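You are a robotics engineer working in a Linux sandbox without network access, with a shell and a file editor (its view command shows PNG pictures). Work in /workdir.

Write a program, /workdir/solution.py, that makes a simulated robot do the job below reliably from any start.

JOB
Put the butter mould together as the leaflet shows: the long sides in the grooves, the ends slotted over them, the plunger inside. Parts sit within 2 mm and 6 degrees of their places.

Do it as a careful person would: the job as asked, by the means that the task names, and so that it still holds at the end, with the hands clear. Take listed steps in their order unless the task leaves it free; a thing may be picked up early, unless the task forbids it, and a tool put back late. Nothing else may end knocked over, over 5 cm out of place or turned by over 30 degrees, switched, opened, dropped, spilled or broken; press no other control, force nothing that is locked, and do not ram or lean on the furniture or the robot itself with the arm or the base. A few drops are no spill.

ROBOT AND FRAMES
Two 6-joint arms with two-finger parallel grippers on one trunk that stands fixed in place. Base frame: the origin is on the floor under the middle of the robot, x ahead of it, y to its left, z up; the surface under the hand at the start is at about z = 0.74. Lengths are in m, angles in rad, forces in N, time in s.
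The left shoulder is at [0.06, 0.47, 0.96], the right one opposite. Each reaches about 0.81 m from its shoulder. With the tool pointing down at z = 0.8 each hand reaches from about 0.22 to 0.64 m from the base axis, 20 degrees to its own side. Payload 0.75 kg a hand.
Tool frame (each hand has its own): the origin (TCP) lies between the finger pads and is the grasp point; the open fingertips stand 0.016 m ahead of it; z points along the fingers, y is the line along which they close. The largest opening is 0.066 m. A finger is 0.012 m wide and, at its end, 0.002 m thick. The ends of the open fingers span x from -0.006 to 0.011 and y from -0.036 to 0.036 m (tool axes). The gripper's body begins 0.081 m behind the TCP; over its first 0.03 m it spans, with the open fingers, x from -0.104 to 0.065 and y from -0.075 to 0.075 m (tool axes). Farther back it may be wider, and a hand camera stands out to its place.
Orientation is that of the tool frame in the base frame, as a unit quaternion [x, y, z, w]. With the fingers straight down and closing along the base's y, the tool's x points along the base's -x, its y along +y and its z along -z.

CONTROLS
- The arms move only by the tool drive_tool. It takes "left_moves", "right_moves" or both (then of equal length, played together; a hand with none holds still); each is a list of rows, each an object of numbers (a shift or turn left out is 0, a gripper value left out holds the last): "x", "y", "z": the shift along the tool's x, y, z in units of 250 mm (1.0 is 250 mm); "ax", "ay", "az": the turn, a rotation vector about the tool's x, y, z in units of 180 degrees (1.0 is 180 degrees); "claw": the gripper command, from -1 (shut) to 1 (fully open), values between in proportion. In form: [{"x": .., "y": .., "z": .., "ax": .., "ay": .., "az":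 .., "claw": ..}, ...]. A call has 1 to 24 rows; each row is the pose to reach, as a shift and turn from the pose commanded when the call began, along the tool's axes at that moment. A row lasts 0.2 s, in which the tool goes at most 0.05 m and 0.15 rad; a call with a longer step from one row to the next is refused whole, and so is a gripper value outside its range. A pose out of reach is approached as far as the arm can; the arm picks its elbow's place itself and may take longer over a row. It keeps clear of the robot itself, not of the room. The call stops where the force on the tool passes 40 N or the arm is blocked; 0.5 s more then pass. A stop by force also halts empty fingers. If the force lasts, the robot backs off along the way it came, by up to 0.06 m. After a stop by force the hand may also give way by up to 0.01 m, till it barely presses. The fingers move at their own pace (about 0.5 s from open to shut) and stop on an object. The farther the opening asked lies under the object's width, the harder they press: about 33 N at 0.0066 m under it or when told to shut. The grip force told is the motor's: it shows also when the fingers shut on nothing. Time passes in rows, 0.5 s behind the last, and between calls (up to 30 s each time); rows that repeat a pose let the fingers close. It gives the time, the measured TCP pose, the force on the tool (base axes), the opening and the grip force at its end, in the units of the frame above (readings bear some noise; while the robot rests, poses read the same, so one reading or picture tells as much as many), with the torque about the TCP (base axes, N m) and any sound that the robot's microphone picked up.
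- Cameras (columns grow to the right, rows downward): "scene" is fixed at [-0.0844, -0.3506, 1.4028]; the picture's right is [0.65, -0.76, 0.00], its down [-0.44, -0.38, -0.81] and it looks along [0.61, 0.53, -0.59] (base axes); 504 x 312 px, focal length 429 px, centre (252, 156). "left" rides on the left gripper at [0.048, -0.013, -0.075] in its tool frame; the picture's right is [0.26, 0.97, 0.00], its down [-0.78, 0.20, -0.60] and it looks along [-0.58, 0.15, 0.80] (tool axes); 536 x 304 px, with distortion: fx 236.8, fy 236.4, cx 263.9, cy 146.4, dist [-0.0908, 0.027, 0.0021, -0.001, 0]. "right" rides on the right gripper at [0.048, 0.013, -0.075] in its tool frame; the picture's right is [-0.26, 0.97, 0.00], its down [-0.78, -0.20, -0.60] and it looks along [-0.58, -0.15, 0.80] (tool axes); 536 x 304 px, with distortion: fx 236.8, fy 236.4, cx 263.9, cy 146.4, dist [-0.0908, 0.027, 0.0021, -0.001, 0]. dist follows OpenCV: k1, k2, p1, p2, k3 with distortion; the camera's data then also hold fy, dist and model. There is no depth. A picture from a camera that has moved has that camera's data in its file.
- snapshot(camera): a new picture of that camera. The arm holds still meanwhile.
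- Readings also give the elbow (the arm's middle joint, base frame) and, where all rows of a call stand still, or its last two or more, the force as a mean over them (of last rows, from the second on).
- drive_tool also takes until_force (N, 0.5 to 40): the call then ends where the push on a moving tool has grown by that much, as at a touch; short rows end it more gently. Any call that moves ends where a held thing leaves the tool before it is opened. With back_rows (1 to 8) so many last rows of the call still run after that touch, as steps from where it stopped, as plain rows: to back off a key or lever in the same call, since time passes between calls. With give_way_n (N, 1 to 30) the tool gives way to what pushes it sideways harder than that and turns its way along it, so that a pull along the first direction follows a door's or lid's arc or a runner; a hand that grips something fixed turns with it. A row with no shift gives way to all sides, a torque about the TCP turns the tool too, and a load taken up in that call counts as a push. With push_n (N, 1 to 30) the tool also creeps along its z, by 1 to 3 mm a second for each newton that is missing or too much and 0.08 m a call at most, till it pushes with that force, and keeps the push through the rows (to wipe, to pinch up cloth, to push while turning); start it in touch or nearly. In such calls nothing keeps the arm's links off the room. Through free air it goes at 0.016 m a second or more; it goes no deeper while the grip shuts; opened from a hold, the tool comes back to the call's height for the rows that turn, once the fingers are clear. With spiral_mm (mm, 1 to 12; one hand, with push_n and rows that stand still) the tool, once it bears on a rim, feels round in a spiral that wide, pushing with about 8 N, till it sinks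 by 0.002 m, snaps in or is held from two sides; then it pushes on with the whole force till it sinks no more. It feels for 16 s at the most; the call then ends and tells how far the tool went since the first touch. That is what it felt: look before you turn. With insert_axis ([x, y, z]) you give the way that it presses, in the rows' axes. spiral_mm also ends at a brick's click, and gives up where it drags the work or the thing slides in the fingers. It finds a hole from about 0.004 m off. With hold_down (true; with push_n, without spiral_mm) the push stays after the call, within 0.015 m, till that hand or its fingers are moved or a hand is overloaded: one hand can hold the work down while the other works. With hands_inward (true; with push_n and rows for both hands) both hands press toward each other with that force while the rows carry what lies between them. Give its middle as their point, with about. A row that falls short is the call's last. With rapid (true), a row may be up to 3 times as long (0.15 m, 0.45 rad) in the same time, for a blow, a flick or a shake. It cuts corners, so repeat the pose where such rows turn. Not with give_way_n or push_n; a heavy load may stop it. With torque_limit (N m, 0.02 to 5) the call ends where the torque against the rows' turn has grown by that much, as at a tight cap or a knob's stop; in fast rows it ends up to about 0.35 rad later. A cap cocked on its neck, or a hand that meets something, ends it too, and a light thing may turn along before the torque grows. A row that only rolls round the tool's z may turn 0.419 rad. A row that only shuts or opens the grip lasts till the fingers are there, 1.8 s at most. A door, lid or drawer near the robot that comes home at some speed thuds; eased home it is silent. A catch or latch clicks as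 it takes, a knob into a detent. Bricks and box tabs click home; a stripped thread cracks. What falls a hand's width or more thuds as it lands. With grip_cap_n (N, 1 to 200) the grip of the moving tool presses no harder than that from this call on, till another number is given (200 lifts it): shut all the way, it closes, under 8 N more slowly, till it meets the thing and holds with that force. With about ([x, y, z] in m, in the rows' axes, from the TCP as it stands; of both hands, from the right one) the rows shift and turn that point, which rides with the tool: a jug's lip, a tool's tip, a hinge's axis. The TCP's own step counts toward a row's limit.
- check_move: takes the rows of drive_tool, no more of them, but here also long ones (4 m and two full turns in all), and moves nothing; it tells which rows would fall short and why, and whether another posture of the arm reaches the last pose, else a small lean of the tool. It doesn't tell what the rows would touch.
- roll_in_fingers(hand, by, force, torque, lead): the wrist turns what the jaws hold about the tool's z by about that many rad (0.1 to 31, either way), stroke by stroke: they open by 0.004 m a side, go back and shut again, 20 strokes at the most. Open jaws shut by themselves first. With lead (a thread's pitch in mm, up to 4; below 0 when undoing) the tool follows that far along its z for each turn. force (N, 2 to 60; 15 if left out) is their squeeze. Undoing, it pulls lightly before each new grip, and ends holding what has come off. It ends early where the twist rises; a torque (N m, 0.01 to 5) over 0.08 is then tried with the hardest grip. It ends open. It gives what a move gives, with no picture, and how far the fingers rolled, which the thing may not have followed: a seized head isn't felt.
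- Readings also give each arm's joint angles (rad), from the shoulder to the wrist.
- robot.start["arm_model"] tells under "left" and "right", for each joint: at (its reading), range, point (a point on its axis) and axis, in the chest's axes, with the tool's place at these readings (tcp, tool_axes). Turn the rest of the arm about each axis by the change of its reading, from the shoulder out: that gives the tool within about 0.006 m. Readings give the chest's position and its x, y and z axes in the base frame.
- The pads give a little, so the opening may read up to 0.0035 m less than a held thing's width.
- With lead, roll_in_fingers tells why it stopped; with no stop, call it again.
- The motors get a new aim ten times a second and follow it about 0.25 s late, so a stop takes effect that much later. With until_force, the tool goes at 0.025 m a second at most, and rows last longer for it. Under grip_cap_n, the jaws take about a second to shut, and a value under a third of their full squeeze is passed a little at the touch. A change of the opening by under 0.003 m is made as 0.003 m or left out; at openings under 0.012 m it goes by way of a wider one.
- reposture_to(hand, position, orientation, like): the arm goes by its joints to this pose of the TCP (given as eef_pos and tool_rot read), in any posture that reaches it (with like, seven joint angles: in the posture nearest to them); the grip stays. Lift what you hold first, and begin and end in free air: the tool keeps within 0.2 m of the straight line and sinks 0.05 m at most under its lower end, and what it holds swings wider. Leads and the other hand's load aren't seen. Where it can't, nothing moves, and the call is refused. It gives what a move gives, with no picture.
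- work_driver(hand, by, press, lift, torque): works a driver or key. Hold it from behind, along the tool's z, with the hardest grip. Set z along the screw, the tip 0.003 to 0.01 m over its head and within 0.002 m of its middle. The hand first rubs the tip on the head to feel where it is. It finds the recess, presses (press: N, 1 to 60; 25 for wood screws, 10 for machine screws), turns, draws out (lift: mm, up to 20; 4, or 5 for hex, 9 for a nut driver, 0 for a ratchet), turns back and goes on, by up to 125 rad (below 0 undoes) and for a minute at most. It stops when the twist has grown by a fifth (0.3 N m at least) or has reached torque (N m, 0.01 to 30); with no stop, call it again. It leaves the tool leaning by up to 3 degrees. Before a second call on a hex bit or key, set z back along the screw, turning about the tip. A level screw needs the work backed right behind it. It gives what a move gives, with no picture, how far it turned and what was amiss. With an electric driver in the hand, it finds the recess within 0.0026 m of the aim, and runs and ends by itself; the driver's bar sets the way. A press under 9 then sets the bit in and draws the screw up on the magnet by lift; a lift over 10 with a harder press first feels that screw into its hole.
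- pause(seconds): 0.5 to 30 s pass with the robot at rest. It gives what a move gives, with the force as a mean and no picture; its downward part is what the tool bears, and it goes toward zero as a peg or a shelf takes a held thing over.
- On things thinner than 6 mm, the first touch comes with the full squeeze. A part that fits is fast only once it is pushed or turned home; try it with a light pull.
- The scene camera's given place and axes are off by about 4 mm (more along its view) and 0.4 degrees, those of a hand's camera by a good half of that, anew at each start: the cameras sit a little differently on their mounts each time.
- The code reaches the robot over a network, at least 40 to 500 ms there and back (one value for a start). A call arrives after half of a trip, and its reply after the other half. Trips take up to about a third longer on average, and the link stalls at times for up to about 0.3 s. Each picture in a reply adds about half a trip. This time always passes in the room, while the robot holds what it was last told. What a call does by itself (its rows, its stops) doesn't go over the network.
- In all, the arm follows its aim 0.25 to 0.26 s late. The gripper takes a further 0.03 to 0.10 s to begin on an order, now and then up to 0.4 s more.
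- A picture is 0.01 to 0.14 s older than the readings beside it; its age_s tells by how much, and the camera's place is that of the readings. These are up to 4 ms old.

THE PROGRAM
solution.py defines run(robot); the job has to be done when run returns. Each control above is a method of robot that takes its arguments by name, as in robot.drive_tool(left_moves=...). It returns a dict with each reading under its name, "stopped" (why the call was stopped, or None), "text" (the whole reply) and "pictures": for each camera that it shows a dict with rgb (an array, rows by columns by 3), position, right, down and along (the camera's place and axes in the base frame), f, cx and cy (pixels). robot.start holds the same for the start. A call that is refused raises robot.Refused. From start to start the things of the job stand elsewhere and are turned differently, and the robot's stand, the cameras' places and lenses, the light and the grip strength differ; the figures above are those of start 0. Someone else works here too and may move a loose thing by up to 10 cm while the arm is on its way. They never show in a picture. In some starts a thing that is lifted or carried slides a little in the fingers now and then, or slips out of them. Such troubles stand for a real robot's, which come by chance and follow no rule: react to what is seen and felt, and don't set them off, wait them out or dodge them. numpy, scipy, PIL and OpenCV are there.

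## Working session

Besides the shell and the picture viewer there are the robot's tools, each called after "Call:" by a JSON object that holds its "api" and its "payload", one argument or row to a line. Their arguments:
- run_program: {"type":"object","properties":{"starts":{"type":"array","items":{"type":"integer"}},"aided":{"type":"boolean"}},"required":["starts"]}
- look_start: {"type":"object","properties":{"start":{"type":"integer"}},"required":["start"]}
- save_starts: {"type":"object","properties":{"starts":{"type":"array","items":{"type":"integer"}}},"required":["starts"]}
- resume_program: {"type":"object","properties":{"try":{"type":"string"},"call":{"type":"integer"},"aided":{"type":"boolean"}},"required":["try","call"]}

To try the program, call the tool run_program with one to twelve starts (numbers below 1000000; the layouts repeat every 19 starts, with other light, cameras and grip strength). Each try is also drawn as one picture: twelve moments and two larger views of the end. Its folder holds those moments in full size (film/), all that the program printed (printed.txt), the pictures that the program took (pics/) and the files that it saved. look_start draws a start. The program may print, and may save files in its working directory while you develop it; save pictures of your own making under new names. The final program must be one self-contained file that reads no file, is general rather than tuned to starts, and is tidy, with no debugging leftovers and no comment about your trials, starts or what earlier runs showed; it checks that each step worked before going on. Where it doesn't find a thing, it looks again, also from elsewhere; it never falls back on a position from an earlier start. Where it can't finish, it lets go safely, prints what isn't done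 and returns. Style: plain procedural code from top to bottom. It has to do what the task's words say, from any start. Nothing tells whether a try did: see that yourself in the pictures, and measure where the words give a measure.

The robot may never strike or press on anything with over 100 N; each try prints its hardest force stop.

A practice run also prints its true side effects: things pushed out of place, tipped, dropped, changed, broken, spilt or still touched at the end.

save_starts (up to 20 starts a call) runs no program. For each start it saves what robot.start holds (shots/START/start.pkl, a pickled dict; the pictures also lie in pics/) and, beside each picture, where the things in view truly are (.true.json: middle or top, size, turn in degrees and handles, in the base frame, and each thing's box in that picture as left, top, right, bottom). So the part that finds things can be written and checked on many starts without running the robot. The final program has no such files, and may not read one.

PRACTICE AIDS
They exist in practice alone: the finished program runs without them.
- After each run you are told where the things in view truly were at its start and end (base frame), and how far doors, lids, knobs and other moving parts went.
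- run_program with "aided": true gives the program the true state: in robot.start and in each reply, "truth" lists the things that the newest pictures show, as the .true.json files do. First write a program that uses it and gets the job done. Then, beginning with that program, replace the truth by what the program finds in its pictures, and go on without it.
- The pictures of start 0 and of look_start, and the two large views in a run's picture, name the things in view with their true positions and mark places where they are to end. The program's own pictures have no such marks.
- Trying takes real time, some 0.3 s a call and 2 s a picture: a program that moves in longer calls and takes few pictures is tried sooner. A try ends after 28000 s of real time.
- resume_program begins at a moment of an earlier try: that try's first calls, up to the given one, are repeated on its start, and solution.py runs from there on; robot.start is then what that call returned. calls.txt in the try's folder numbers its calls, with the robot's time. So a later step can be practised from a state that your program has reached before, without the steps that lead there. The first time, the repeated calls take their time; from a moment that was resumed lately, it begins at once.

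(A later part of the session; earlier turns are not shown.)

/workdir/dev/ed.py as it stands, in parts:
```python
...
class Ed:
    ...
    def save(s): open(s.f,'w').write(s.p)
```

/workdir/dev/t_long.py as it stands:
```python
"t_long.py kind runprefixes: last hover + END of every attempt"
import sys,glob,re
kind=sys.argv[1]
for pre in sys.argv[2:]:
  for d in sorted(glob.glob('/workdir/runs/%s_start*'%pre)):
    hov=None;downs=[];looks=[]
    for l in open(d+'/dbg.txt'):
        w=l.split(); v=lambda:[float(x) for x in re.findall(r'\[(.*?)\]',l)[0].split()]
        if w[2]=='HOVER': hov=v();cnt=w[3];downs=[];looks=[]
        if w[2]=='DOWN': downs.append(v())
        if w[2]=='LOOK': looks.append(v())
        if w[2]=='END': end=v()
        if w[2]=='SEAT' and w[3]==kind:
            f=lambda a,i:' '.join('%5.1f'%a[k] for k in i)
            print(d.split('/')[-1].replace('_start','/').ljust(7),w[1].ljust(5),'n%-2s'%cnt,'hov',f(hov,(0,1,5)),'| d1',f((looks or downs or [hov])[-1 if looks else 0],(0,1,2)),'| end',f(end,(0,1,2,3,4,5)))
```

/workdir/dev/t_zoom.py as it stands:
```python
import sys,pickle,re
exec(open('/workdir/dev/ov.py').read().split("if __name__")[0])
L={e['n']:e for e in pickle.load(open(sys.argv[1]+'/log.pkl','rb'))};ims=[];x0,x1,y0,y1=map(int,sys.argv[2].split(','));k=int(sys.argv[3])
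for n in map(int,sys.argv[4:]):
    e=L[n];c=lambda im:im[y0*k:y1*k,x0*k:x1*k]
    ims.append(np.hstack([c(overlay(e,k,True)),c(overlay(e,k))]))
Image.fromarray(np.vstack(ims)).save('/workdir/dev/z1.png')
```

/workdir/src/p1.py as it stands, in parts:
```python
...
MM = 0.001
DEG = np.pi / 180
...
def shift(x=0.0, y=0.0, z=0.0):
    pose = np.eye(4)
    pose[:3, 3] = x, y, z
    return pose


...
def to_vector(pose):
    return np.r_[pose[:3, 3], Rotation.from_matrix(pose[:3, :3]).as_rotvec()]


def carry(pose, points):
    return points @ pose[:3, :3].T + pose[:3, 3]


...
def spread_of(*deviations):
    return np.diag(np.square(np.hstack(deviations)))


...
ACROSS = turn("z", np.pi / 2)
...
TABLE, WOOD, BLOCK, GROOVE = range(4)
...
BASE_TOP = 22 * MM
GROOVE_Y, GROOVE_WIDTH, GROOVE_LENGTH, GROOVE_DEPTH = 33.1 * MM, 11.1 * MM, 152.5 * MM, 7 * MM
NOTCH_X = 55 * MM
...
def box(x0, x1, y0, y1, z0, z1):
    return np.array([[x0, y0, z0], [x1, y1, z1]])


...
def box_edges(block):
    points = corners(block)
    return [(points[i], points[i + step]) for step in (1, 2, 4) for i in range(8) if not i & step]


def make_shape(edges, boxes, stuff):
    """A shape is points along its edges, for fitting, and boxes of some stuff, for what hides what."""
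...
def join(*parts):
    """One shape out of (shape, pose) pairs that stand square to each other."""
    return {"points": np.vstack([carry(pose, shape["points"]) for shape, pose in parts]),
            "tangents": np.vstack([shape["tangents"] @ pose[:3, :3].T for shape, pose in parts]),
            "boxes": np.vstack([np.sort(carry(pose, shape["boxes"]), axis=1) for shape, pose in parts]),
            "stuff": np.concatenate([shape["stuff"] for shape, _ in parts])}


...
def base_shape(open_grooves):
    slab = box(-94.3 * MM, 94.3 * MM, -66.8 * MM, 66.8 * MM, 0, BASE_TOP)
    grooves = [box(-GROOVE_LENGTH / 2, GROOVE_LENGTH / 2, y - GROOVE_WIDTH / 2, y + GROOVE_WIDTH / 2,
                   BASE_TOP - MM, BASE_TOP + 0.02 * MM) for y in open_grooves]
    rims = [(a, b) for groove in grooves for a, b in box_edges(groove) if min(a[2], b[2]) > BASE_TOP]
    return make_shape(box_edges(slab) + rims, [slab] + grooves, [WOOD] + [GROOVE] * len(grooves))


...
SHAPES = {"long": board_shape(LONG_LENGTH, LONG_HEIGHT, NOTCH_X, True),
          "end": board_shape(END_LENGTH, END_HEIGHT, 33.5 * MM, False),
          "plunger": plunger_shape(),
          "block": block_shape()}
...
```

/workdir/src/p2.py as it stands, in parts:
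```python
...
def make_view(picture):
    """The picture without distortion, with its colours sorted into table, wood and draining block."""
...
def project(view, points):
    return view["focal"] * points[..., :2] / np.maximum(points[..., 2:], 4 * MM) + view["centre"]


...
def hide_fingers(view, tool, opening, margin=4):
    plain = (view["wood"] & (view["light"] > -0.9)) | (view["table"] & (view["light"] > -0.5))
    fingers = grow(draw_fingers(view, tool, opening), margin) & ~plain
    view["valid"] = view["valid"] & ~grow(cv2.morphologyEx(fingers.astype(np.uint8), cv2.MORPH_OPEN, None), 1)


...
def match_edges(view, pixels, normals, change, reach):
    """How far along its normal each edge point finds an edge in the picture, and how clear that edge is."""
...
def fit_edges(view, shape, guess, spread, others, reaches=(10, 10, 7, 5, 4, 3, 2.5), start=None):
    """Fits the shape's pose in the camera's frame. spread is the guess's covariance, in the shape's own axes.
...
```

```bash
cd /workdir && for d in runs/02[0-8]_start*; do grep -H -B3 "STOP.*left the tool" $d/dbg.txt | cut -c1-260 | sed 's/runs\///; s/dbg.txt//' ; done; python dev/t_long.py plunger 028; python dev/t_long.py end 028
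```

```text
022_start3/-c197 p61 sight right end rack ok fits 2 m0.87 s120 z1.7 moved [1.0 0.1 0.0 | -0.00 0.00 0.17]
022_start3/-c199 p62 sight right end rack ok fits 2 m0.87 s113 z0.6 moved [0.3 -0.2 0.0 | -0.00 0.00 -0.01]
022_start3/-c202 p63 part end 1 ok e0.89 s62 moved [0.2 -0.0 0.6 | -0.01 -0.25 0.05] true-est [-0.  5.  0.] tilt 1
022_start3/:c204 p63 STOP stopped in row 4 (right hand): the held thing left the tool; the commanded pose is now the measured one [0.115, 0.2051, 1.0044] [0.3029, -0.0471, 0.8757]
022_start4/-c24 p8 sight left long rack ok fits 1 m0.93 s309 z0.8 moved [-0.7 -0.0 0.0 | -0.00 -0.00 -0.06]
022_start4/-c27 p9 part long 2 ok e0.92 s119 moved [0.6 0.0 0.3 | 0.01 -0.31 0.05] true-est [  5. -10.   0.] tilt 1
022_start4/-c27 p9 CHECKPOINT fit_in long 2
022_start4/:c28 p9 STOP stopped in row 4 (left hand): the held thing left the tool; the commanded pose is now the measured one [0.536, 0.5096, 0.9138] [0.106, -0.2056, 1.0006]
028_start3/-c264 p85 sight left plunger ok fits 1 m0.95 s71 z0.3 moved [0.2 0.1 0.0 | -0.00 0.00 -0.00]
028_start3/-c267 p86 part plunger ok e0.97 s63 moved [0.4 0.2 1.0 | 0.24 -0.13 -0.02] true-est [-3.  5.  2.] tilt 1
028_start3/-c267 p86 CHECKPOINT fit_in plunger
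028_start3/:c268 p86 STOP stopped in row 7 (left hand): the held thing left the tool; the commanded pose is now the measured one [0.5725, 0.3707, 0.931] [0.3291, -0.4656, 1.002]
--
028_start3/-c433 p139 GRIP plunger left [0.0 0.0 71.0 | 127.28 127.28 0.00] at [454.3 113.2 768.6 | 0.03 0.02 46.41]
028_start3/-c435 p140 sight left base ok fits 1 m0.98 s246 z0.6 moved [0.0 -0.1 0.0 | 0.00 -0.00 -0.01]
028_start3/-c437 p141 sight left base ok fits 1 m0.96 s176 z1.3 moved [-0.0 0.0 -0.0 | 0.00 -0.00 -0.00]
028_start3/:c439 p141 STOP stopped in row 5 (left hand): the held thing left the tool; the commanded pose is now the measured one [0.4558, 0.1179, 0.8791] [0.3197, -0.4695, 1.0036]
028_start6/-c16 p6 part long 2 ok e0.33 s41 moved [0.5 -1.4 0.1 | -0.16 -0.11 0.10] true-est [ -6.   2. -39.] tilt 2
028_start6/-c16 p6 part long 2 ok e0.33 s41 moved [0.5 -1.4 0.1 | -0.16 -0.11 0.10] true-est [ -6.   2. -39.] tilt 2
028_start6/-c16 p6 CHECKPOINT fit_in long 2
028_start6/:c17 p6 STOP stopped in row 1 (left hand): the held thing left the tool; the commanded pose is now the measured one [0.4062, 0.6276, 0.8371] [0.3284, -0.4719, 1.0017]
028_start8/-c82 p30 sight left long rack ok fits 1 m0.95 s167 z1.4 moved [-1.0 0.5 0.0 | 0.00 -0.01 -0.13]
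028_start8/-c84 p31 sight left long rack ok fits 1 m0.94 s195 z2.0 moved [-1.0 -0.2 0.0 | -0.00 -0.01 -0.12]
028_start8/-c86 p32 sight left long rack ok fits 1 m0.91 s172 z0.5 moved [-0.1 0.0 0.0 | -0.00 -0.00 -0.01]
028_start8/:c88 p32 STOP stopped in row 6 (left hand): the held thing left the tool; the commanded pose is now the measured one [0.5197, 0.7081, 0.827] [0.1051, -0.2058, 1.0007]
028/11  p100  n8  hov  -0.5  -0.9  -0.1 | d1  -0.8  -0.3   8.7 | end  -0.1  -1.3   0.5  -0.3   0.2  -0.0
028/12  p78   n1  hov   0.4  -0.2   0.2 | d1   0.1   0.4   6.4 | end  -0.4  -0.9  -0.2  -0.2   0.6   0.1
028/3   p113  n0  hov  -0.3   0.4   0.0 | d1   0.4  -0.2   7.8 | end  -2.1  -1.8  -0.7  -0.4   0.4  -0.0
028/4   p149  n11 hov   1.1   1.4   0.1 | d1   0.8   0.5   8.2 | end   0.9  -1.0   0.3  -0.4   0.1   0.1
028/6   p80   n0  hov   0.1  -0.0  -0.2 | d1   1.0  -0.5   8.0 | end   1.4  -0.2  -0.4  -0.3  -0.6  -0.8
028/7   p87   n2  hov  -0.2   0.5   0.1 | d1  -0.5   0.4   8.4 | end   0.3   0.4   0.9   0.5  -0.4   0.1
028/8   p111  n7  hov   0.4  -0.5  -0.3 | d1  -1.2   0.2  10.1 | end  -0.0   0.3  -0.2   0.2  -0.1   0.1
028/10  p104  n1  hov   0.5   0.1   0.1 | d1  -1.1   1.1  32.1 | end  -0.5   0.6  23.4   0.1   0.4   0.6
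028/10  p111  n0  hov   0.5  -0.1   0.0 | d1  -1.1   1.0  30.5 | end  -1.6   0.2  25.2   0.4   0.8  -0.4
028/10  p124  n7  hov  -0.8   0.5  -0.1 | d1   0.1   0.9  29.8 | end  -1.9   0.1  29.3   0.1   0.8  -0.1
028/10  p142  n1  hov   0.1  -0.3   0.2 | d1  -1.0   1.2  29.5 | end  -1.2   1.1  25.8   0.5   0.3   0.0
028/10  p147  n0  hov  -0.6  -0.1  -0.1 | d1  -0.8   1.1  32.7 | end  -1.1   1.2  26.3   0.1   0.1  -0.1
028/10  p158  n2  hov  -0.3  -0.4   0.1 | d1  -0.6   1.7  29.4 | end   0.1   1.0  22.0   0.9  -1.1   0.7
028/11  p59   n10 hov   0.6   0.7  -0.1 | d1  -0.4   1.6  29.2 | end  -0.2  -0.1   1.0  -0.4   0.7  -0.4
028/11  p81   n0  hov   0.4  -0.0  -0.1 | d1   0.3   1.1  31.6 | end  -1.1   0.8   0.8   0.0   0.5  -0.1
028/12  p48   n0  hov   0.1   0.3  -0.2 | d1   0.2   0.4  32.4 | end  -1.0  -0.5  -0.4   0.1   0.4  -0.6
028/12  p65   n0  hov  -0.0   0.1   0.2 | d1  -0.3   0.2  32.0 | end   0.1   0.0  -0.1   0.2  -0.0   0.5
028/13  p83   n2  hov  -0.2   0.3  -0.2 | d1   0.5   0.1  28.9 | end  -0.6   0.4   0.4   0.6   0.1  -0.2
028/13  p106  n1  hov   0.1  -0.1  -0.2 | d1   0.2   0.1  30.6 | end  -0.3   0.3  -0.5   0.2  -0.1   0.3
028/3   p46   n0  hov   0.5  -0.2   0.1 | d1   0.1   0.2  32.8 | end  -0.2  -0.1  -0.1  -0.1  -0.4   0.1
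028/3   p67   n0  hov   0.5   0.1   0.1 | d1   0.9   0.2  26.0 | end   1.0   0.1  24.9  -0.0  -0.6  -0.2
028/3   p72   n0  hov  -0.5  -0.4  -0.0 | d1  -0.3   0.2  32.6 | end  -0.7   0.2  25.1   0.2   0.7  -0.1
028/3   p79   n1  hov   0.3  -0.3   0.2 | d1  -0.4   0.7  28.7 | end  -0.6   0.6  -0.2   0.1  -0.2   0.3
028/4   p65   n4  hov  -0.5   0.6  -0.3 | d1  -1.1   1.2  33.4 | end   4.1   1.5  24.2  -0.0  -0.0  -1.4
028/4   p75   n7  hov  -0.7   0.9   0.2 | d1  -0.1  -0.8  50.3 | end   2.5   0.1  46.4   0.3  -0.4  -1.0
028/4   p83   n5  hov  -0.3   0.7  -0.0 | d1   0.1  -0.6  52.2 | end  -1.7   1.7  34.8   0.7   0.0   0.1
028/4   p94   n7  hov   0.2   0.5  -0.1 | d1  -0.9  -0.2  29.6 | end  -0.8   1.8  -0.7   0.5   0.3   0.4
028/4   p116  n3  hov  -0.2   0.4   0.2 | d1  -1.1   0.4  30.6 | end  -0.8   0.2  25.6   0.1   0.1  -0.1
028/4   p127  n5  hov   0.3   0.6   0.0 | d1  -0.2  -0.1  29.3 | end   0.3  -0.8   0.6  -0.1   0.1  -0.3
028/6   p50   n2  hov  -0.4   0.5  -0.1 | d1  -0.5   0.1  28.4 | end  -0.6   0.3   2.1  -0.3   0.3   0.4
028/6   p63   n0  hov  -0.1   0.2  -0.0 | d1  -0.8  -0.5  30.6 | end  -0.5  -0.6   2.8  -0.2   1.0  -0.4
028/7   p47   n2  hov   0.2   0.5   0.1 | d1  -0.0   0.7  31.4 | end  -0.4  -0.8  -0.1  -0.7   0.0   0.4
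028/7   p69   n2  hov  -0.5   0.2   0.1 | d1   0.2   0.3  29.4 | end  -1.1   0.0   0.6  -0.0   0.1   0.1
028/8   p62   n3  hov   0.6  -0.4  -0.0 | d1   0.1  -0.1  32.4 | end   1.1   0.2  23.5   0.4  -1.0   0.5
028/8   p69   n2  hov   0.5  -0.1   0.3 | d1   0.1  -0.5  28.7 | end   0.0  -1.2  24.2   0.3   0.5   0.4
028/8   p74   n0  hov  -0.3  -0.5   0.1 | d1   0.0   0.1  30.9 | end   0.1   2.3  10.3   0.0   0.3  -0.6
028/8   p93   n1  hov   0.3  -0.5   0.1 | d1   0.9  -0.0  30.1 | end  -0.1  -0.2   3.1  -0.2   0.5  -0.6
```

```bash
cd /workdir && python dev/t_zoom.py runs/028_start8 170,420,0,200 3 112 113 && cp dev/z1.png dev/z2.png && python dev/t_zoom.py runs/028_start4 170,420,0,200 3 150 && python -c "
from PIL import Image; import numpy as np
Image.fromarray(np.vstack([np.array(Image.open('dev/z2.png')),np.array(Image.open('dev/z1.png'))])).save('dev/z1.png')"; cat dev/knob.py | head -40
```

```text
import sys,pickle
exec(open('/workdir/dev/ov.py').read().split("if __name__")[0])
from scipy.optimize import least_squares
def contour(eye,r,h,zc,n=40):
    R=np.array([r,r,h]);e=(eye-[0,0,zc])/R;u=np.cross(e,[0,0,1]);u/=norm(u);w=np.cross(e,u)/norm(e);a=np.arange(n)*2*np.pi/n
    return [0,0,zc]+R*(e/(e@e)+np.sqrt(1-1/(e@e))*(np.outer(np.cos(a),u)+np.outer(np.sin(a),w)))
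D=[];ims=[]
for d in('019_start1','019_start2','017_start9'):
    for e in pickle.load(open('runs/'+d+'/log.pkl','rb')):
        for f in e['fits']:
            b=f['shape']['boxes']
            if b.shape==(7,2,3) and abs(b[0,1,1]-.0275)<1e-4 and 'start' in f['k'] and f['fit']['match']>.9:
                v=make_view(e['picture']);hide_fingers(v,*e['fingers']);D.append((v,f['fit']['pose']))
print(len(D));p=np.array([14,11,76.])
for it in range(4):
    obs=[]
    for v,P in D:
        c=carry(P,contour(inv(P)[:3,3],*p*MM));px=project(v,c);t=np.roll(px,-1,0)-np.roll(px,1,0);n=t[:,::-1]*[1,-1]/norm(t,axis=1)[:,None]
        off,cl=match_edges(v,px,n,np.zeros((len(px),3)),5 if it<2 else 3);obs.append((px+off[:,None]*n,n,cl))
    def res(p): return np.concatenate([((project(v,carry(P,contour(inv(P)[:3,3],*p*MM)))-q)*n).sum(1)*cl for (v,P),(q,n,cl) in zip(D,obs)])
    s=least_squares(res,p,loss='cauchy',f_scale=.7);p=s.x;print(p,np.median(abs(s.fun[s.fun!=0])))
for v,P in D[:12]:
    im=np.clip(v['linear']**(1/2.2)*np.array([112,126,98.])*1.1,0,255).astype(np.uint8);px=project(v,carry(P,contour(inv(P)[:3,3],*p*MM)));c=px.mean(0);r=max(np.ptp(px,axis=0))*.9
    k=100/r;M=np.array([[k,0,100-k*c[0]],[0,k,100-k*c[1]]]);im=cv2.warpAffine(im,M,(200,200),flags=cv2.INTER_CUBIC)
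    for q in (px-c)*k+100: cv2.circle(im,tuple(np.round(q).astype(int)),1,(0,255,255),-1)
    ims.append(im)
while len(ims)%6: ims.append(ims[0]*0)
Image.fromarray(np.vstack([np.hstack(ims[i:i+6]) for i in range(0,len(ims),6)])).save('dev/z1.png')
```

View /workdir/dev/z1.png

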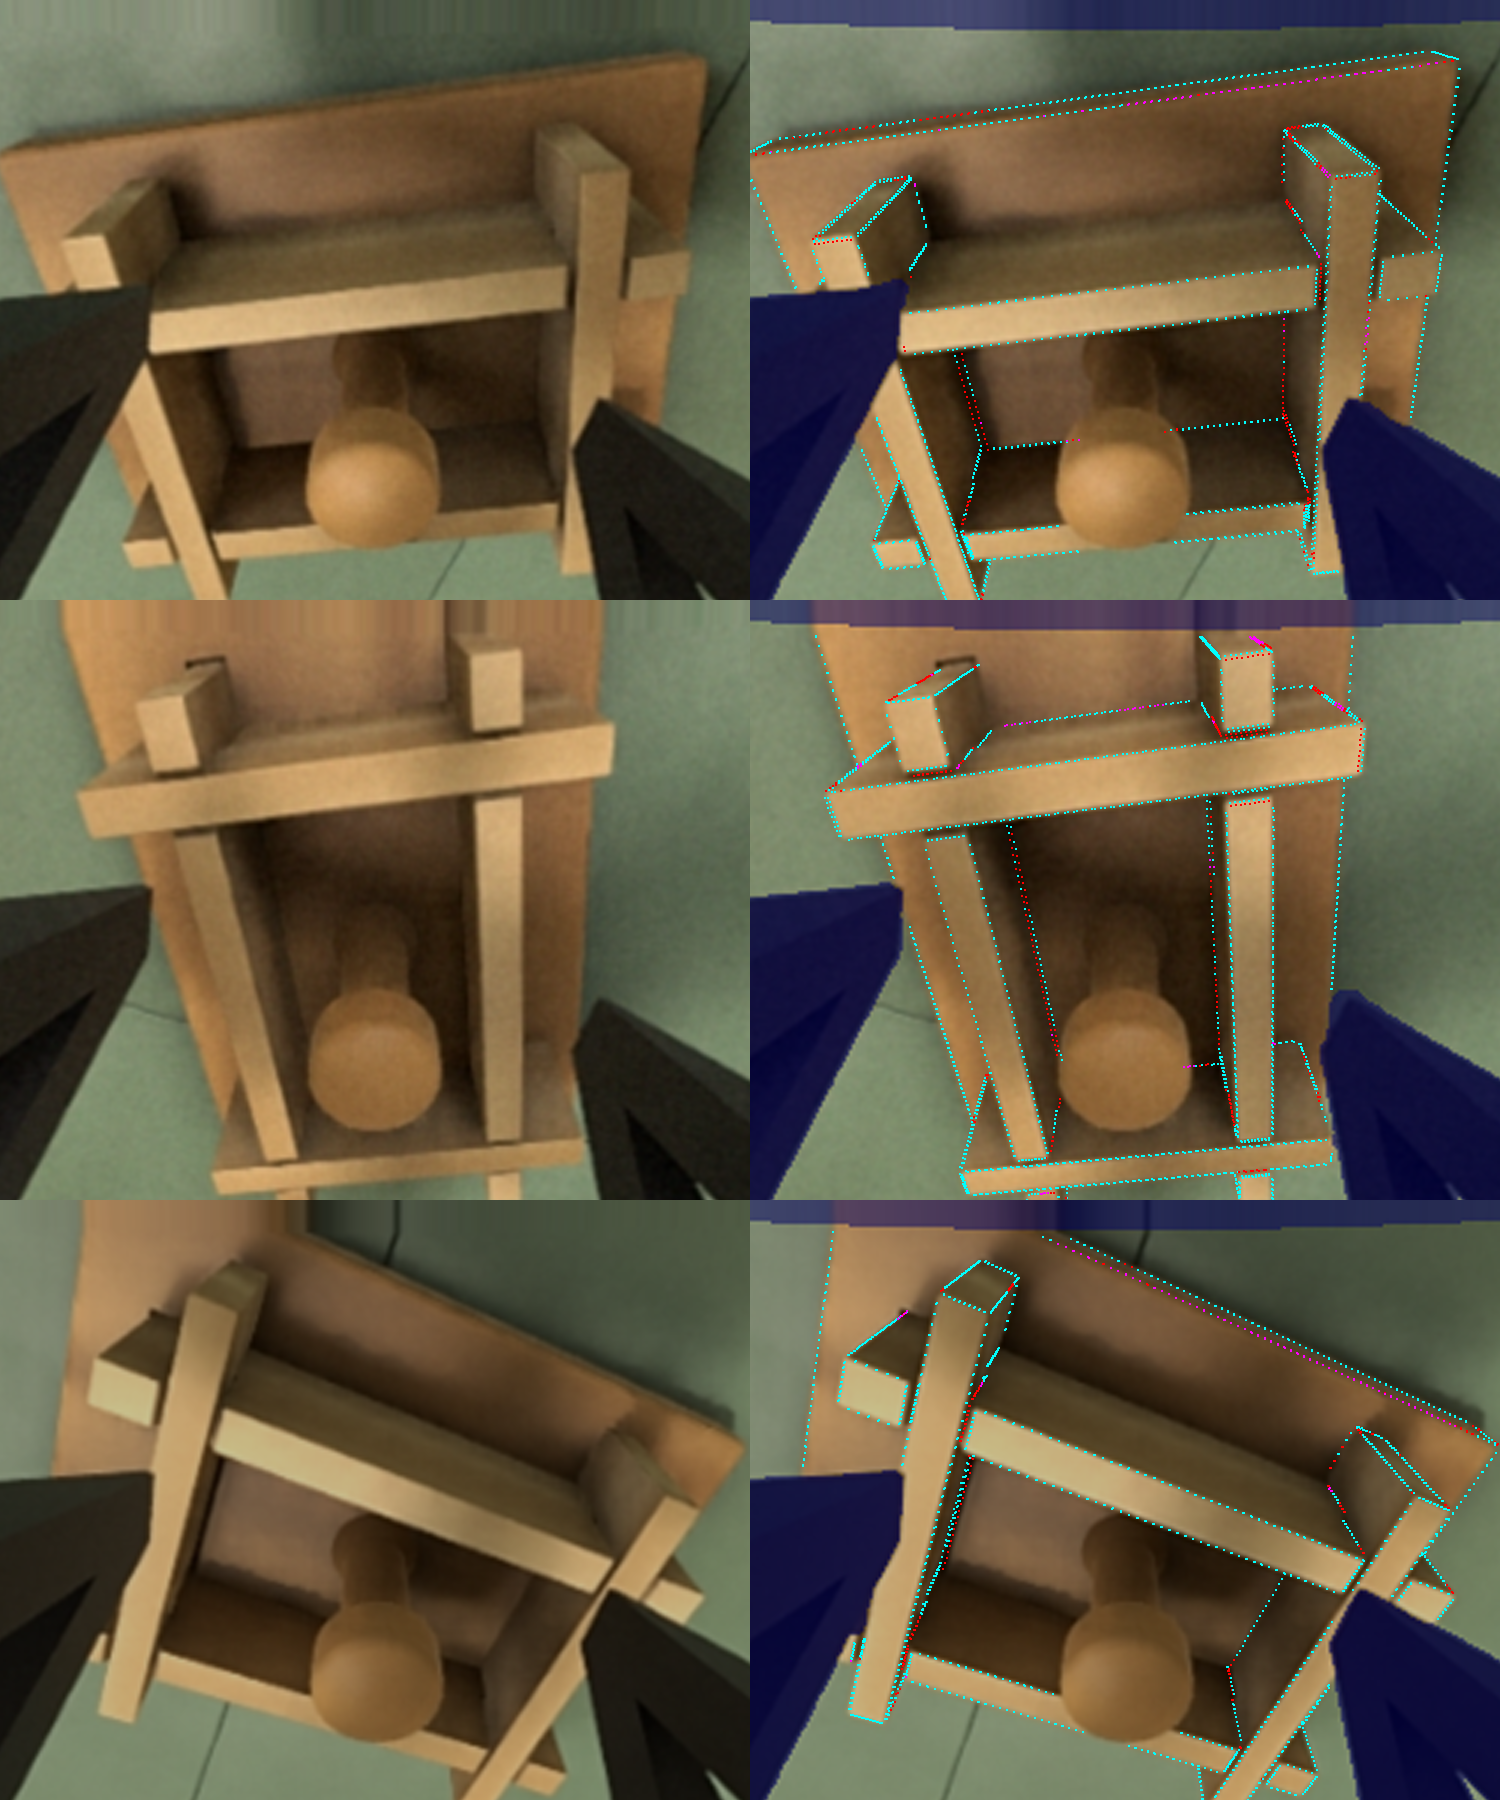

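```bash
cd /workdir && cat > dev/knob2.py <<'E'
import sys,pickle,glob
exec(open('/workdir/dev/ov.py').read().split("if __name__")[0])
from scipy.optimize import least_squares
A=np.arange(48)*2*np.pi/48
def cloud(p):
    r,z0,z1,top=p*MM
    prof=[(r,z0)]+[(r*np.cos(a),z1+(top-z1)*np.sin(a)) for a in np.arange(0,80,10)*DEG]
    return np.array([(q*np.cos(a),q*np.sin(a),z) for q,z in prof for a in A])
def hull(v,P,C): return cv2.convexHull(project(v,carry(P,C)).astype(np.float32),returnPoints=False)[:,0]
D=[];ims=[]
for d in sorted(glob.glob('runs/028_start*')):
    c=0
    for e in pickle.load(open(d+'/log.pkl','rb')):
        for f in e['fits']:
            b=f['shape']['boxes']
            if 'fingers' in e and b.shape==(7,2,3) and abs(b[0,1,1]-.0275)<1e-4 and 'start' in f['k'] and f['fit']['match']>.9 and c<3:
                v=make_view(e['picture']);hide_fingers(v,*e['fingers']);D.append((v,f['fit']['pose']));c+=1
print(len(D));p=np.array([14,68,77.,86])
for it in range(5):
    obs=[];C=cloud(p)
    for v,P in D:
        I=hull(v,P,C);px=project(v,carry(P,C[I]));t=np.roll(px,-1,0)-np.roll(px,1,0);n=t[:,::-1]*[1,-1]/norm(t,axis=1)[:,None]
        off,cl=match_edges(v,px,n,np.zeros((len(px),3)),5 if it<2 else 3);obs.append((I,px+off[:,None]*n,n,cl))
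    def res(p):
        C=cloud(p);return np.concatenate([((project(v,carry(P,C[I]))-q)*n).sum(1)*cl for (v,P),(I,q,n,cl) in zip(D,obs)])
    s=least_squares(res,p,loss='cauchy',f_scale=.7);p=s.x;print(p,np.median(abs(s.fun[s.fun!=0])))
C=cloud(p)
for v,P in D[:24]:
    im=np.clip(v['linear']**(1/2.2)*np.array([112,126,98.])*1.1,0,255).astype(np.uint8);px=project(v,carry(P,C[hull(v,P,C)]));c=px.mean(0);r=max(np.ptp(px,axis=0))*.9
    k=100/r;M=np.array([[k,0,100-k*c[0]],[0,k,100-k*c[1]]]);im=cv2.warpAffine(im,M,(200,200),flags=cv2.INTER_CUBIC)
    for q in (px-c)*k+100: cv2.circle(im,tuple(np.round(q).astype(int)),1,(0,255,255),-1)
    ims.append(im)
while len(ims)%6: ims.append(ims[0]*0)
Image.fromarray(np.vstack([np.hstack(ims[i:i+6]) for i in range(0,len(ims),6)])).save('dev/z1.png')
E
python dev/knob2.py
```

```text
24
[14.98117432 65.81719254 78.32022916 86.49385127] 0.4984143645346474
[15.04688613 64.91709646 78.22069307 86.40559286] 0.40010970989670086
[15.06312311 64.93707042 78.15374569 86.48272965] 0.3831868787660536
[15.06438504 64.9424957  78.12965529 86.51248035] 0.37678261057591544
[15.06574168 64.94897723 78.12966772 86.51066946] 0.372447672268041
```

View /workdir/dev/z1.png

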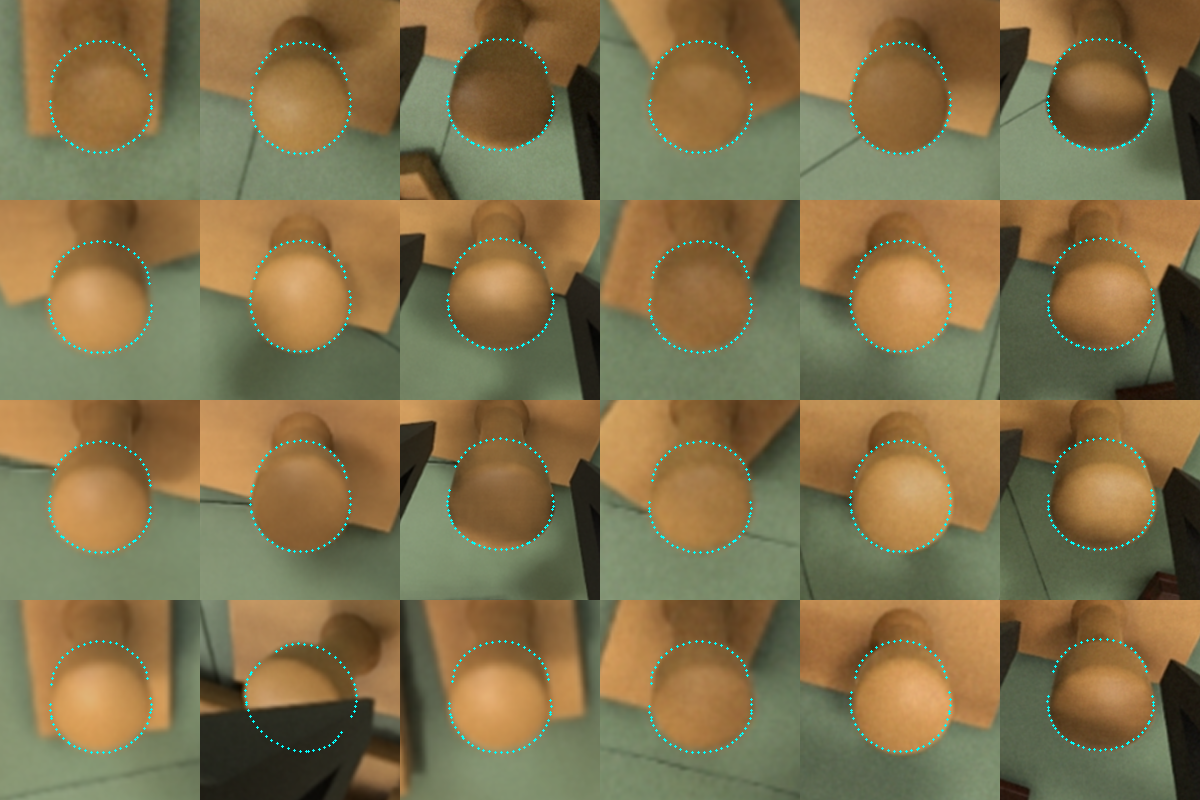

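```bash
cd /workdir
cat > dev/t_insp.py <<'E'
import sys,pickle,re,glob
from multiprocessing import Pool
exec(''.join(open('/workdir/src/p%d.py'%i).read() for i in (1,2,3)))
np.set_printoptions(linewidth=220,suppress=True,precision=1)
H={"long":.03,"end":.0263,"plunger":.043}
PLACES = {"long": [shift(0, side * GROOVE_Y, BASE_TOP - GROOVE_DEPTH) for side in (1, -1)],
          "end": [shift(side * NOTCH_X, 0, BASE_TOP) @ ACROSS for side in (1, -1)], "plunger": [shift(z=BASE_TOP)]}
KNOB_POINTS = MM*np.array([(r*np.cos(a), r*np.sin(a), z) for a in np.arange(0,360,7.5)*DEG for r,z in [(15,65)]+[(15*np.cos(b),78+8.5*np.sin(b)) for b in np.arange(0,80,10)*DEG]])
def knob_outline(view,pose):
    ring=KNOB_POINTS[cv2.convexHull(project(view,carry(pose,KNOB_POINTS)).astype(np.float32),returnPoints=False)[:,0]]
    t=np.roll(ring,-1,0)-np.roll(ring,1,0)
    return dict(points=ring,tangents=t/norm(t,axis=1,keepdims=True),boxes=SHAPES['plunger']['boxes'][:1],stuff=SHAPES['plunger']['stuff'][:1])
O=dict(basez=.1,baset=.05,z=2,pitch=1.2,roll=1.0,floor=.25,passes=3)
for a in sys.argv[1:]:
    if '=' in a: O[a.split('=')[0]]=float(a.split('=')[1])
def joint(sights,kind,start):
    pose=start;spread=spread_of(1.5*MM,1.5*MM,O['z']*MM,*( (O['roll']*DEG,O['pitch']*DEG,DEG) if kind!='plunger' else [.1*DEG]*3));ev=[]
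    for view,base,others in (sights*2)[:int(O['passes'])]:
        shape=knob_outline(view,base@pose) if kind=='plunger' else SHAPES[kind]
        fit=fit_edges(view,shape,base@pose,spread,others,(5,4,3,2.5))
        pose,spread=inv(base)@fit['pose'],fit['spread']+spread_of([O['floor']*MM]*3,[.05*DEG]*3)
    for view,base,others in sights:
        shape=knob_outline(view,base@pose) if kind=='plunger' else SHAPES[kind]
        ev.append(fit_edges(view,shape,base@pose,spread_of([.2*MM]*3,[.05*DEG]*3),others,(2.5,))['match' if kind=='plunger' else 'even'])
    return pose,ev
def one(D):
    V=[]
    nominal={n:min(PLACES[p['kind']],key=lambda q:norm(q[:2,3]-p['pose'][:2,3])) for n,p in D['parts'].items()}
    for w in D['views']:
        v=make_view(w['picture']);hide_fingers(v,*w['fingers']);base=w['comp']['pose']
        parts=[(SHAPES[p['kind']],base@nominal[n]) for n,p in D['parts'].items()]
        base=fit_edges(v,base_shape([]),base,spread_of(MM,MM,O['basez']*MM,O['baset']*DEG,O['baset']*DEG,DEG),parts,(4,4,3,2.5))['pose']
        V.append((v,base))
    out=[]
    for n,p in D['parts'].items():
        S=[(v,b,[(base_shape([]),b)]+[(SHAPES[q['kind']],b@nominal[m]) for m,q in D['parts'].items() if m!=n]) for v,b in V]
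        pose,ev=joint(S,p['kind'],nominal[n]);c=np.array([0,0,H[p['kind']]])
        out.append((D['id'],p['kind'],n,(carry(pose,c)-carry(nominal[n],c))/MM,(p['true']-carry(nominal[n],c))/MM,to_vector(inv(nominal[n])@pose)[3:]/DEG,p['tilt'],np.array(ev)))
    return out
data=pickle.load(open('/tmp/insp.pkl','rb'))
data=[D for D in data if not(D['id'].startswith('028/8 ') and int(D['id'].split('p')[1])>145) and not(D['id'].startswith('028/3 ') and int(D['id'].split('p')[1])>145)]
R=sum(Pool(2).map(one,data),[])
for k in H:
    r=[x for x in R if x[1]==k];e=np.array([x[3]-x[4] for x in r]);ok=np.array([x[4][2]<1.5 for x in r])
    print(k,len(r),'mean',np.round(e[ok].mean(0),2).tolist(),'sd',np.round(e[ok].std(0),2).tolist(),'max z seated %.1f'%max(x[3][2] for x,o in zip(r,ok) if o),'max pitch %.1f'%max(abs(x[5][1]) for x,o in zip(r,ok) if o),'min ev %.2f'%min(x[7].mean() for x in r))
    for x,o in zip(r,ok):
        if 'v' in sys.argv and (k=='plunger' or not o or x[3][2]>1.3 or abs(x[5][1])>.8 or x[7].mean()<.7): print('   ',x[0],x[2],'est',x[3],'true',x[4],'rot',x[5],'t',x[6],'ev %.2f %.2f'%tuple(x[7]))
E
time python dev/t_insp.py v
```

```text
long 126 mean [0.21, 0.03, 0.01] sd [0.61, 0.43, 0.52] max z seated 1.3 max pitch 1.1 min ev 0.84
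    028/10 p26 long 2 est [-1.5 -0.   2.7] true [-1.5  0.5  3. ] rot [-0.8  2.   0.4] t 3 ev 0.84 0.95
    028/10 p73 long 2 est [-1.5 -0.1  1.7] true [-1.5 -0.3  3. ] rot [-0.3  1.4  0.5] t 3 ev 0.82 0.94
    028/10 p85 long 2 est [-1.6 -0.3  1.9] true [-1.5 -0.3  3. ] rot [-0.6  1.4  0.4] t 3 ev 0.85 0.96
    028/10 p128 long 2 est [-1.9 -0.   2.5] true [-2.  -1.1  3. ] rot [-0.3  2.2  0.3] t 3 ev 0.87 0.94
    028/10 p159 long 2 est [-1.8  0.2  2.6] true [-1.5 -0.3  3. ] rot [0.2 2.2 0.5] t 3 ev 0.79 0.91
    028/10 p165 long 2 est [-2.1  0.2  2.6] true [-1.5 -0.3  3. ] rot [0.2 2.1 0.5] t 3 ev 0.79 0.92
    028/17 p24 long 1 est [-0.9  0.5  2.7] true [-0.8 -0.4  3. ] rot [-0.4  1.7  0.1] t 3 ev 0.90 0.93
    028/6 p21 long 2 est [-1.2  0.3  2.2] true [-1.3  0.2  3. ] rot [-0.   1.7  0.3] t 3 ev 0.75 0.93
    028/6 p33 long 2 est [-1.2 -0.   2.6] true [-0.7 -0.7  3. ] rot [-0.4  2.3  0.1] t 3 ev 0.88 0.95
    028/6 p51 long 2 est [-1.6 -0.1  1.9] true [-2.1 -0.4  3. ] rot [0.6 1.8 0.5] t 3 ev 0.77 0.92
    028/6 p64 long 2 est [-1.7 -0.3  1.2] true [-2.1 -0.4  4. ] rot [0.6 0.8 0.8] t 3 ev 0.75 0.99
    028/6 p81 long 2 est [-1.7 -0.6  2.1] true [-1.6 -1.2  4. ] rot [0.8 1.6 0.4] t 3 ev 0.89 0.98
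    028/6 p91 long 1 est [-0.2 -0.7 -1.7] true [ 0.5 -0.7  0. ] rot [ 1.1 -1.1  0.3] t 2 ev 0.96 0.80
    028/6 p91 long 2 est [-0.7 -1.4  0.5] true [-0.2 -1.5  4. ] rot [0.5 0.7 0.5] t 3 ev 0.91 0.94
    028/6 p95 long 2 est [-1.  -1.2  2.3] true [-0.7 -0.7  4. ] rot [0.8 1.8 0.4] t 3 ev 0.97 0.98
    028/6 p100 long 2 est [-1.5 -0.7  3. ] true [-0.7 -0.7  4. ] rot [0.7 2.1 0.2] t 3 ev 0.91 0.98
    028/6 p104 long 2 est [-0.7 -1.1  0.2] true [-0.7 -0.7  4. ] rot [0.5 1.  0.2] t 3 ev 0.88 0.98
    028/8 p27 long 2 est [-1.3  0.1  2.4] true [-2.4 -0.4  3. ] rot [-0.4  1.7  0.3] t 3 ev 0.93 0.95
    028/8 p35 long 2 est [-1.4  0.2  2.3] true [-2.4 -0.4  3. ] rot [-0.2  1.4  0.3] t 3 ev 0.90 0.95
    028/8 p46 long 2 est [-1.3  0.   2.3] true [-1.1  0.   3. ] rot [-0.3  1.8  0.3] t 3 ev 0.92 0.94
    028/8 p75 long 2 est [-1.5  0.2  1.9] true [-2.   0.5  3. ] rot [0.3 1.8 0.3] t 3 ev 0.97 0.97
end 84 mean [0.25, -0.14, 0.23] sd [0.58, 0.52, 0.56] max z seated 1.2 max pitch 0.7 min ev 0.82
    028/6 p64 end 1 est [-1.4 -1.2  3. ] true [-0.5 -1.   4.7] rot [ 0.5 -1.3  0.9] t 3 ev 0.99 0.92
    028/6 p81 end 1 est [-0.3 -1.2  2.6] true [-0.5 -1.   3.7] rot [-0.3 -2.2  0.3] t 3 ev 0.98 0.89
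    028/6 p91 end 1 est [ 0.4 -1.3  1.6] true [ 0.1 -1.8  3.7] rot [-0.2 -3.1 -0.2] t 4 ev 0.97 0.94
    028/6 p95 end 1 est [ 0.3 -1.5  2.8] true [-0.5 -1.   3.7] rot [-0.4 -3.1 -0.1] t 4 ev 0.98 0.97
    028/6 p100 end 1 est [-0.2 -1.2  4.4] true [-0.5 -1.   4.7] rot [-0.4 -2.1  0.2] t 3 ev 0.96 0.98
    028/6 p104 end 1 est [-0.4 -0.9  1.3] true [-0.5 -1.   3.7] rot [ 0.5 -2.6  0.2] t 4 ev 0.98 0.93
plunger 26 mean [0.1, -0.08, 1.3] sd [0.87, 0.61, 0.41] max z seated 1.8 max pitch 0.0 min ev 0.91
    028/11 p101 plunger est [-0.5 -0.2  1.1] true [-0.9  0.5  0. ] rot [ 0. -0. -0.] t 0 ev 0.97 1.00
    028/12 p79 plunger est [ 0.  -0.1  1.5] true [-1.1 -0.8  0. ] rot [ 0. -0.  0.] t 0 ev 0.94 0.95
    028/3 p114 plunger est [ 0.7 -0.3  1.2] true [ 0.7 -0.7  0. ] rot [ 0.  0. -0.] t 0 ev 0.97 0.99
    028/3 p119 plunger est [1.1 0.1 1.2] true [-0.7 -0.7  0. ] rot [ 0.  0. -0.] t 0 ev 0.93 0.93
    028/3 p127 plunger est [0.6 0.3 1.4] true [-0.7 -0.7  0. ] rot [-0.  0. -0.] t 0 ev 0.91 0.94
    028/3 p131 plunger est [0.5 0.2 1.2] true [-0.7 -0.7  0. ] rot [-0.  0. -0.] t 0 ev 0.91 0.95
    028/3 p137 plunger est [0.2 0.5 1.1] true [0. 0. 0.] rot [-0.  0.  0.] t 0 ev 0.93 0.95
    028/4 p150 plunger est [ 2.6 -0.3  1.4] true [3. 0. 0.] rot [0. 0. 0.] t 0 ev 1.00 0.93
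    028/4 p159 plunger est [ 1.5 -0.   1.7] true [1. 0. 0.] rot [-0.  0.  0.] t 0 ev 0.99 0.98
    028/6 p81 plunger est [-1.3 -0.6  0.4] true [-0.8 -0.6  0. ] rot [ 0. -0. -0.] t 0 ev 0.96 1.00
    028/6 p91 plunger est [-1.8  0.2  0.7] true [-0.8 -0.6  0. ] rot [ 0. -0. -0.] t 0 ev 0.89 1.00
    028/6 p95 plunger est [-1.5 -0.4  1. ] true [-0.8 -0.6  0. ] rot [ 0. -0. -0.] t 0 ev 0.96 1.00
    028/6 p100 plunger est [-1.2 -0.9  1.3] true [-0.8 -0.6  0. ] rot [ 0. -0. -0.] t 0 ev 0.98 0.98
    028/6 p104 plunger est [-1.5  0.2 -0. ] true [-0.8 -0.6  0. ] rot [ 0. -0. -0.] t 0 ev 0.89 1.00
    028/7 p88 plunger est [-1.   0.   1.7] true [-2.2  0.4  0. ] rot [-0. -0. -0.] t 0 ev 0.97 0.93
    028/7 p93 plunger est [-0.9  0.1  1.7] true [-2.2  0.4  0. ] rot [-0. -0. -0.] t 0 ev 0.95 0.95
    028/7 p100 plunger est [-0.9  0.1  1.6] true [-2.2  0.4  0. ] rot [-0. -0. -0.] t 0 ev 0.97 0.95
    028/7 p107 plunger est [-0.7  0.1  1.4] true [-0.3  1.   0. ] rot [-0. -0.  0.] t 0 ev 0.97 0.93
    028/7 p114 plunger est [-0.6 -0.   1.4] true [-1.2  0.7  0. ] rot [-0. -0.  0.] t 0 ev 0.97 0.86
    028/8 p112 plunger est [0.4 1.1 1.6] true [1.8 1.3 0. ] rot [-0. -0. -0.] t 0 ev 0.94 1.00
    028/8 p118 plunger est [1.  1.1 1.5] true [1.8 1.3 0. ] rot [-0.  0.  0.] t 0 ev 0.95 0.99
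    028/8 p126 plunger est [0.5 1.  1.5] true [0.9 1.8 0. ] rot [-0.  0.  0.] t 0 ev 0.96 1.00
    028/8 p130 plunger est [0.4 1.  1.5] true [0.9 1.8 0. ] rot [-0.  0.  0.] t 0 ev 0.96 1.00
    028/8 p135 plunger est [0.5 0.9 1.5] true [0.9 1.8 0. ] rot [-0.  0.  0.] t 0 ev 0.97 1.00
    028/8 p139 plunger est [0.4 1.  1.6] true [0.9 1.8 0. ] rot [-0.  0.  0.] t 0 ev 0.98 1.00
    028/8 p144 plunger est [-0.8  1.3  1.8] true [-0.4  1.3  0. ] rot [-0. -0.  0.] t 0 ev 0.93 1.00
real	0m13.385s
user	0m22.411s
sys	0m0.640s
```

```bash
cd /workdir && python - <<'E'
s=open('dev/t_insp.py').read()
s=s.replace("[(15,65)]+[(15*np.cos(b),78+8.5*np.sin(b))","[(15,66)]+[(15*np.cos(b),79+8.5*np.sin(b))")
s=s.replace("passes=3)","passes=3,grow=0,top=22,bottom=0,fused=0)")
s=s.replace("def joint(","""def slab():
    b=box(-(94.3+O['grow'])*MM,(94.3+O['grow'])*MM,-(66.8+O['grow'])*MM,(66.8+O['grow'])*MM,O['bottom']*MM,O['top']*MM);return make_shape(box_edges(b),[b],[WOOD])
def joint(""",1)
s=s.replace("base=fit_edges(v,base_shape([]),","base=fit_edges(v,slab(),")
s=s.replace("p['tilt'],np.array(ev)))","p['tilt'],np.array(ev),sum(inv(b)[:2,3] for v,b in V)))")
s+='''
G={}
for x in R:
    if x[4][2]<1.5 and x[6]<2:
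        u=x[8]/norm(x[8]);e=(x[3]-x[4]);G.setdefault(x[0].split()[0],[]).append([e[:2]@u,np.cross(u,e[:2]),e[2],e[0]*np.sign(u[0]),e[1]*np.sign(u[1])])
M=np.array([np.mean(g,0) for g in G.values()]);print('per run: toward cam, side, z, x->cam, y->cam',np.round(M.mean(0),2).tolist(),np.round(M.std(0),2).tolist())
'''
open('dev/t_insp.py','w').write(s)
E
for o in "" grow=0.7 grow=-0.6 "top=21 grow=0.5" "bottom=1" "basez=0.5 baset=0.2" "basez=1.5 baset=0.4" "passes=4 floor=0.5 z=3 pitch=2"; do echo "== $o"; python dev/t_insp.py $o 2>/dev/null; done
```

```text
== 
long 126 mean [0.21, 0.03, 0.01] sd [0.61, 0.43, 0.52] max z seated 1.3 max pitch 1.1 min ev 0.84
end 84 mean [0.25, -0.14, 0.23] sd [0.58, 0.52, 0.56] max z seated 1.2 max pitch 0.7 min ev 0.82
plunger 26 mean [0.09, -0.07, 0.33] sd [0.87, 0.61, 0.41] max z seated 0.9 max pitch 0.0 min ev 0.91
per run: toward cam, side, z, x->cam, y->cam [-0.14, 0.13, 0.19, -0.12, -0.1] [0.45, 0.37, 0.26, 0.51, 0.31]
== grow=0.7
long 126 mean [0.42, 0.2, -0.73] sd [0.73, 0.54, 0.64] max z seated 0.7 max pitch 1.0 min ev 0.71
end 84 mean [0.4, 0.0, -0.74] sd [0.7, 0.52, 0.76] max z seated 0.8 max pitch 1.1 min ev 0.79
plunger 26 mean [0.31, -0.05, -0.71] sd [0.78, 0.72, 0.42] max z seated -0.0 max pitch 0.0 min ev 0.91
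per run: toward cam, side, z, x->cam, y->cam [-0.07, -0.09, -0.58, -0.25, 0.04] [0.55, 0.44, 0.38, 0.53, 0.4]
== grow=-0.6
long 126 mean [0.05, -0.14, 0.58] sd [0.81, 0.5, 0.87] max z seated 2.6 max pitch 0.8 min ev 0.62
end 84 mean [0.19, -0.22, 1.03] sd [0.78, 0.82, 0.77] max z seated 2.5 max pitch 1.1 min ev 0.70
plunger 26 mean [-0.01, -0.1, 1.1] sd [0.95, 0.62, 0.33] max z seated 1.6 max pitch 0.0 min ev 0.76
per run: toward cam, side, z, x->cam, y->cam [-0.2, 0.33, 0.78, -0.01, -0.21] [0.5, 0.44, 0.38, 0.67, 0.31]
== top=21 grow=0.5
long 126 mean [0.24, 0.22, -0.41] sd [0.6, 0.44, 0.45] max z seated 0.4 max pitch 0.9 min ev 0.83
end 84 mean [0.24, 0.06, -0.22] sd [0.57, 0.46, 0.6] max z seated 0.8 max pitch 0.9 min ev 0.81
plunger 26 mean [0.12, 0.06, -0.18] sd [0.85, 0.59, 0.45] max z seated 0.5 max pitch 0.0 min ev 0.91
per run: toward cam, side, z, x->cam, y->cam [0.02, 0.01, -0.22, -0.11, 0.1] [0.47, 0.36, 0.25, 0.48, 0.32]
== bottom=1
long 126 mean [0.2, 0.01, 0.06] sd [0.61, 0.44, 0.51] max z seated 1.3 max pitch 1.1 min ev 0.84
end 84 mean [0.24, -0.18, 0.25] sd [0.59, 0.54, 0.57] max z seated 1.3 max pitch 0.7 min ev 0.82
plunger 26 mean [0.08, -0.1, 0.37] sd [0.86, 0.6, 0.41] max z seated 0.9 max pitch 0.0 min ev 0.91
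per run: toward cam, side, z, x->cam, y->cam [-0.16, 0.14, 0.22, -0.11, -0.12] [0.44, 0.36, 0.27, 0.5, 0.31]
== basez=0.5 baset=0.2
long 126 mean [0.19, 0.03, 0.17] sd [0.59, 0.44, 0.55] max z seated 1.4 max pitch 1.0 min ev 0.79
end 84 mean [0.25, -0.14, 0.39] sd [0.59, 0.56, 0.55] max z seated 1.3 max pitch 0.7 min ev 0.80
plunger 26 mean [0.08, -0.07, 0.58] sd [0.85, 0.66, 0.4] max z seated 1.3 max pitch 0.0 min ev 0.87
per run: toward cam, side, z, x->cam, y->cam [-0.13, 0.13, 0.33, -0.11, -0.09] [0.45, 0.36, 0.26, 0.49, 0.33]
== basez=1.5 baset=0.4
long 126 mean [0.13, 0.02, 0.31] sd [0.58, 0.45, 0.7] max z seated 1.6 max pitch 1.0 min ev 0.68
end 84 mean [0.21, -0.12, 0.61] sd [0.58, 0.61, 0.63] max z seated 1.6 max pitch 0.6 min ev 0.79
plunger 26 mean [0.05, -0.01, 0.78] sd [0.79, 0.73, 0.58] max z seated 1.5 max pitch 0.0 min ev 0.65
per run: toward cam, side, z, x->cam, y->cam [-0.11, 0.14, 0.43, -0.09, -0.08] [0.46, 0.33, 0.38, 0.47, 0.35]
== passes=4 floor=0.5 z=3 pitch=2
long 126 mean [0.24, 0.04, 0.01] sd [0.62, 0.45, 0.42] max z seated 1.2 max pitch 1.3 min ev 0.84
end 84 mean [0.36, 0.04, 0.07] sd [0.62, 0.48, 0.54] max z seated 1.0 max pitch 0.6 min ev 0.81
plunger 26 mean [0.19, -0.11, 0.3] sd [0.88, 0.48, 0.38] max z seated 0.9 max pitch 0.0 min ev 0.86
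per run: toward cam, side, z, x->cam, y->cam [-0.21, 0.01, 0.14, -0.19, -0.09] [0.35, 0.38, 0.2, 0.46, 0.24]
```

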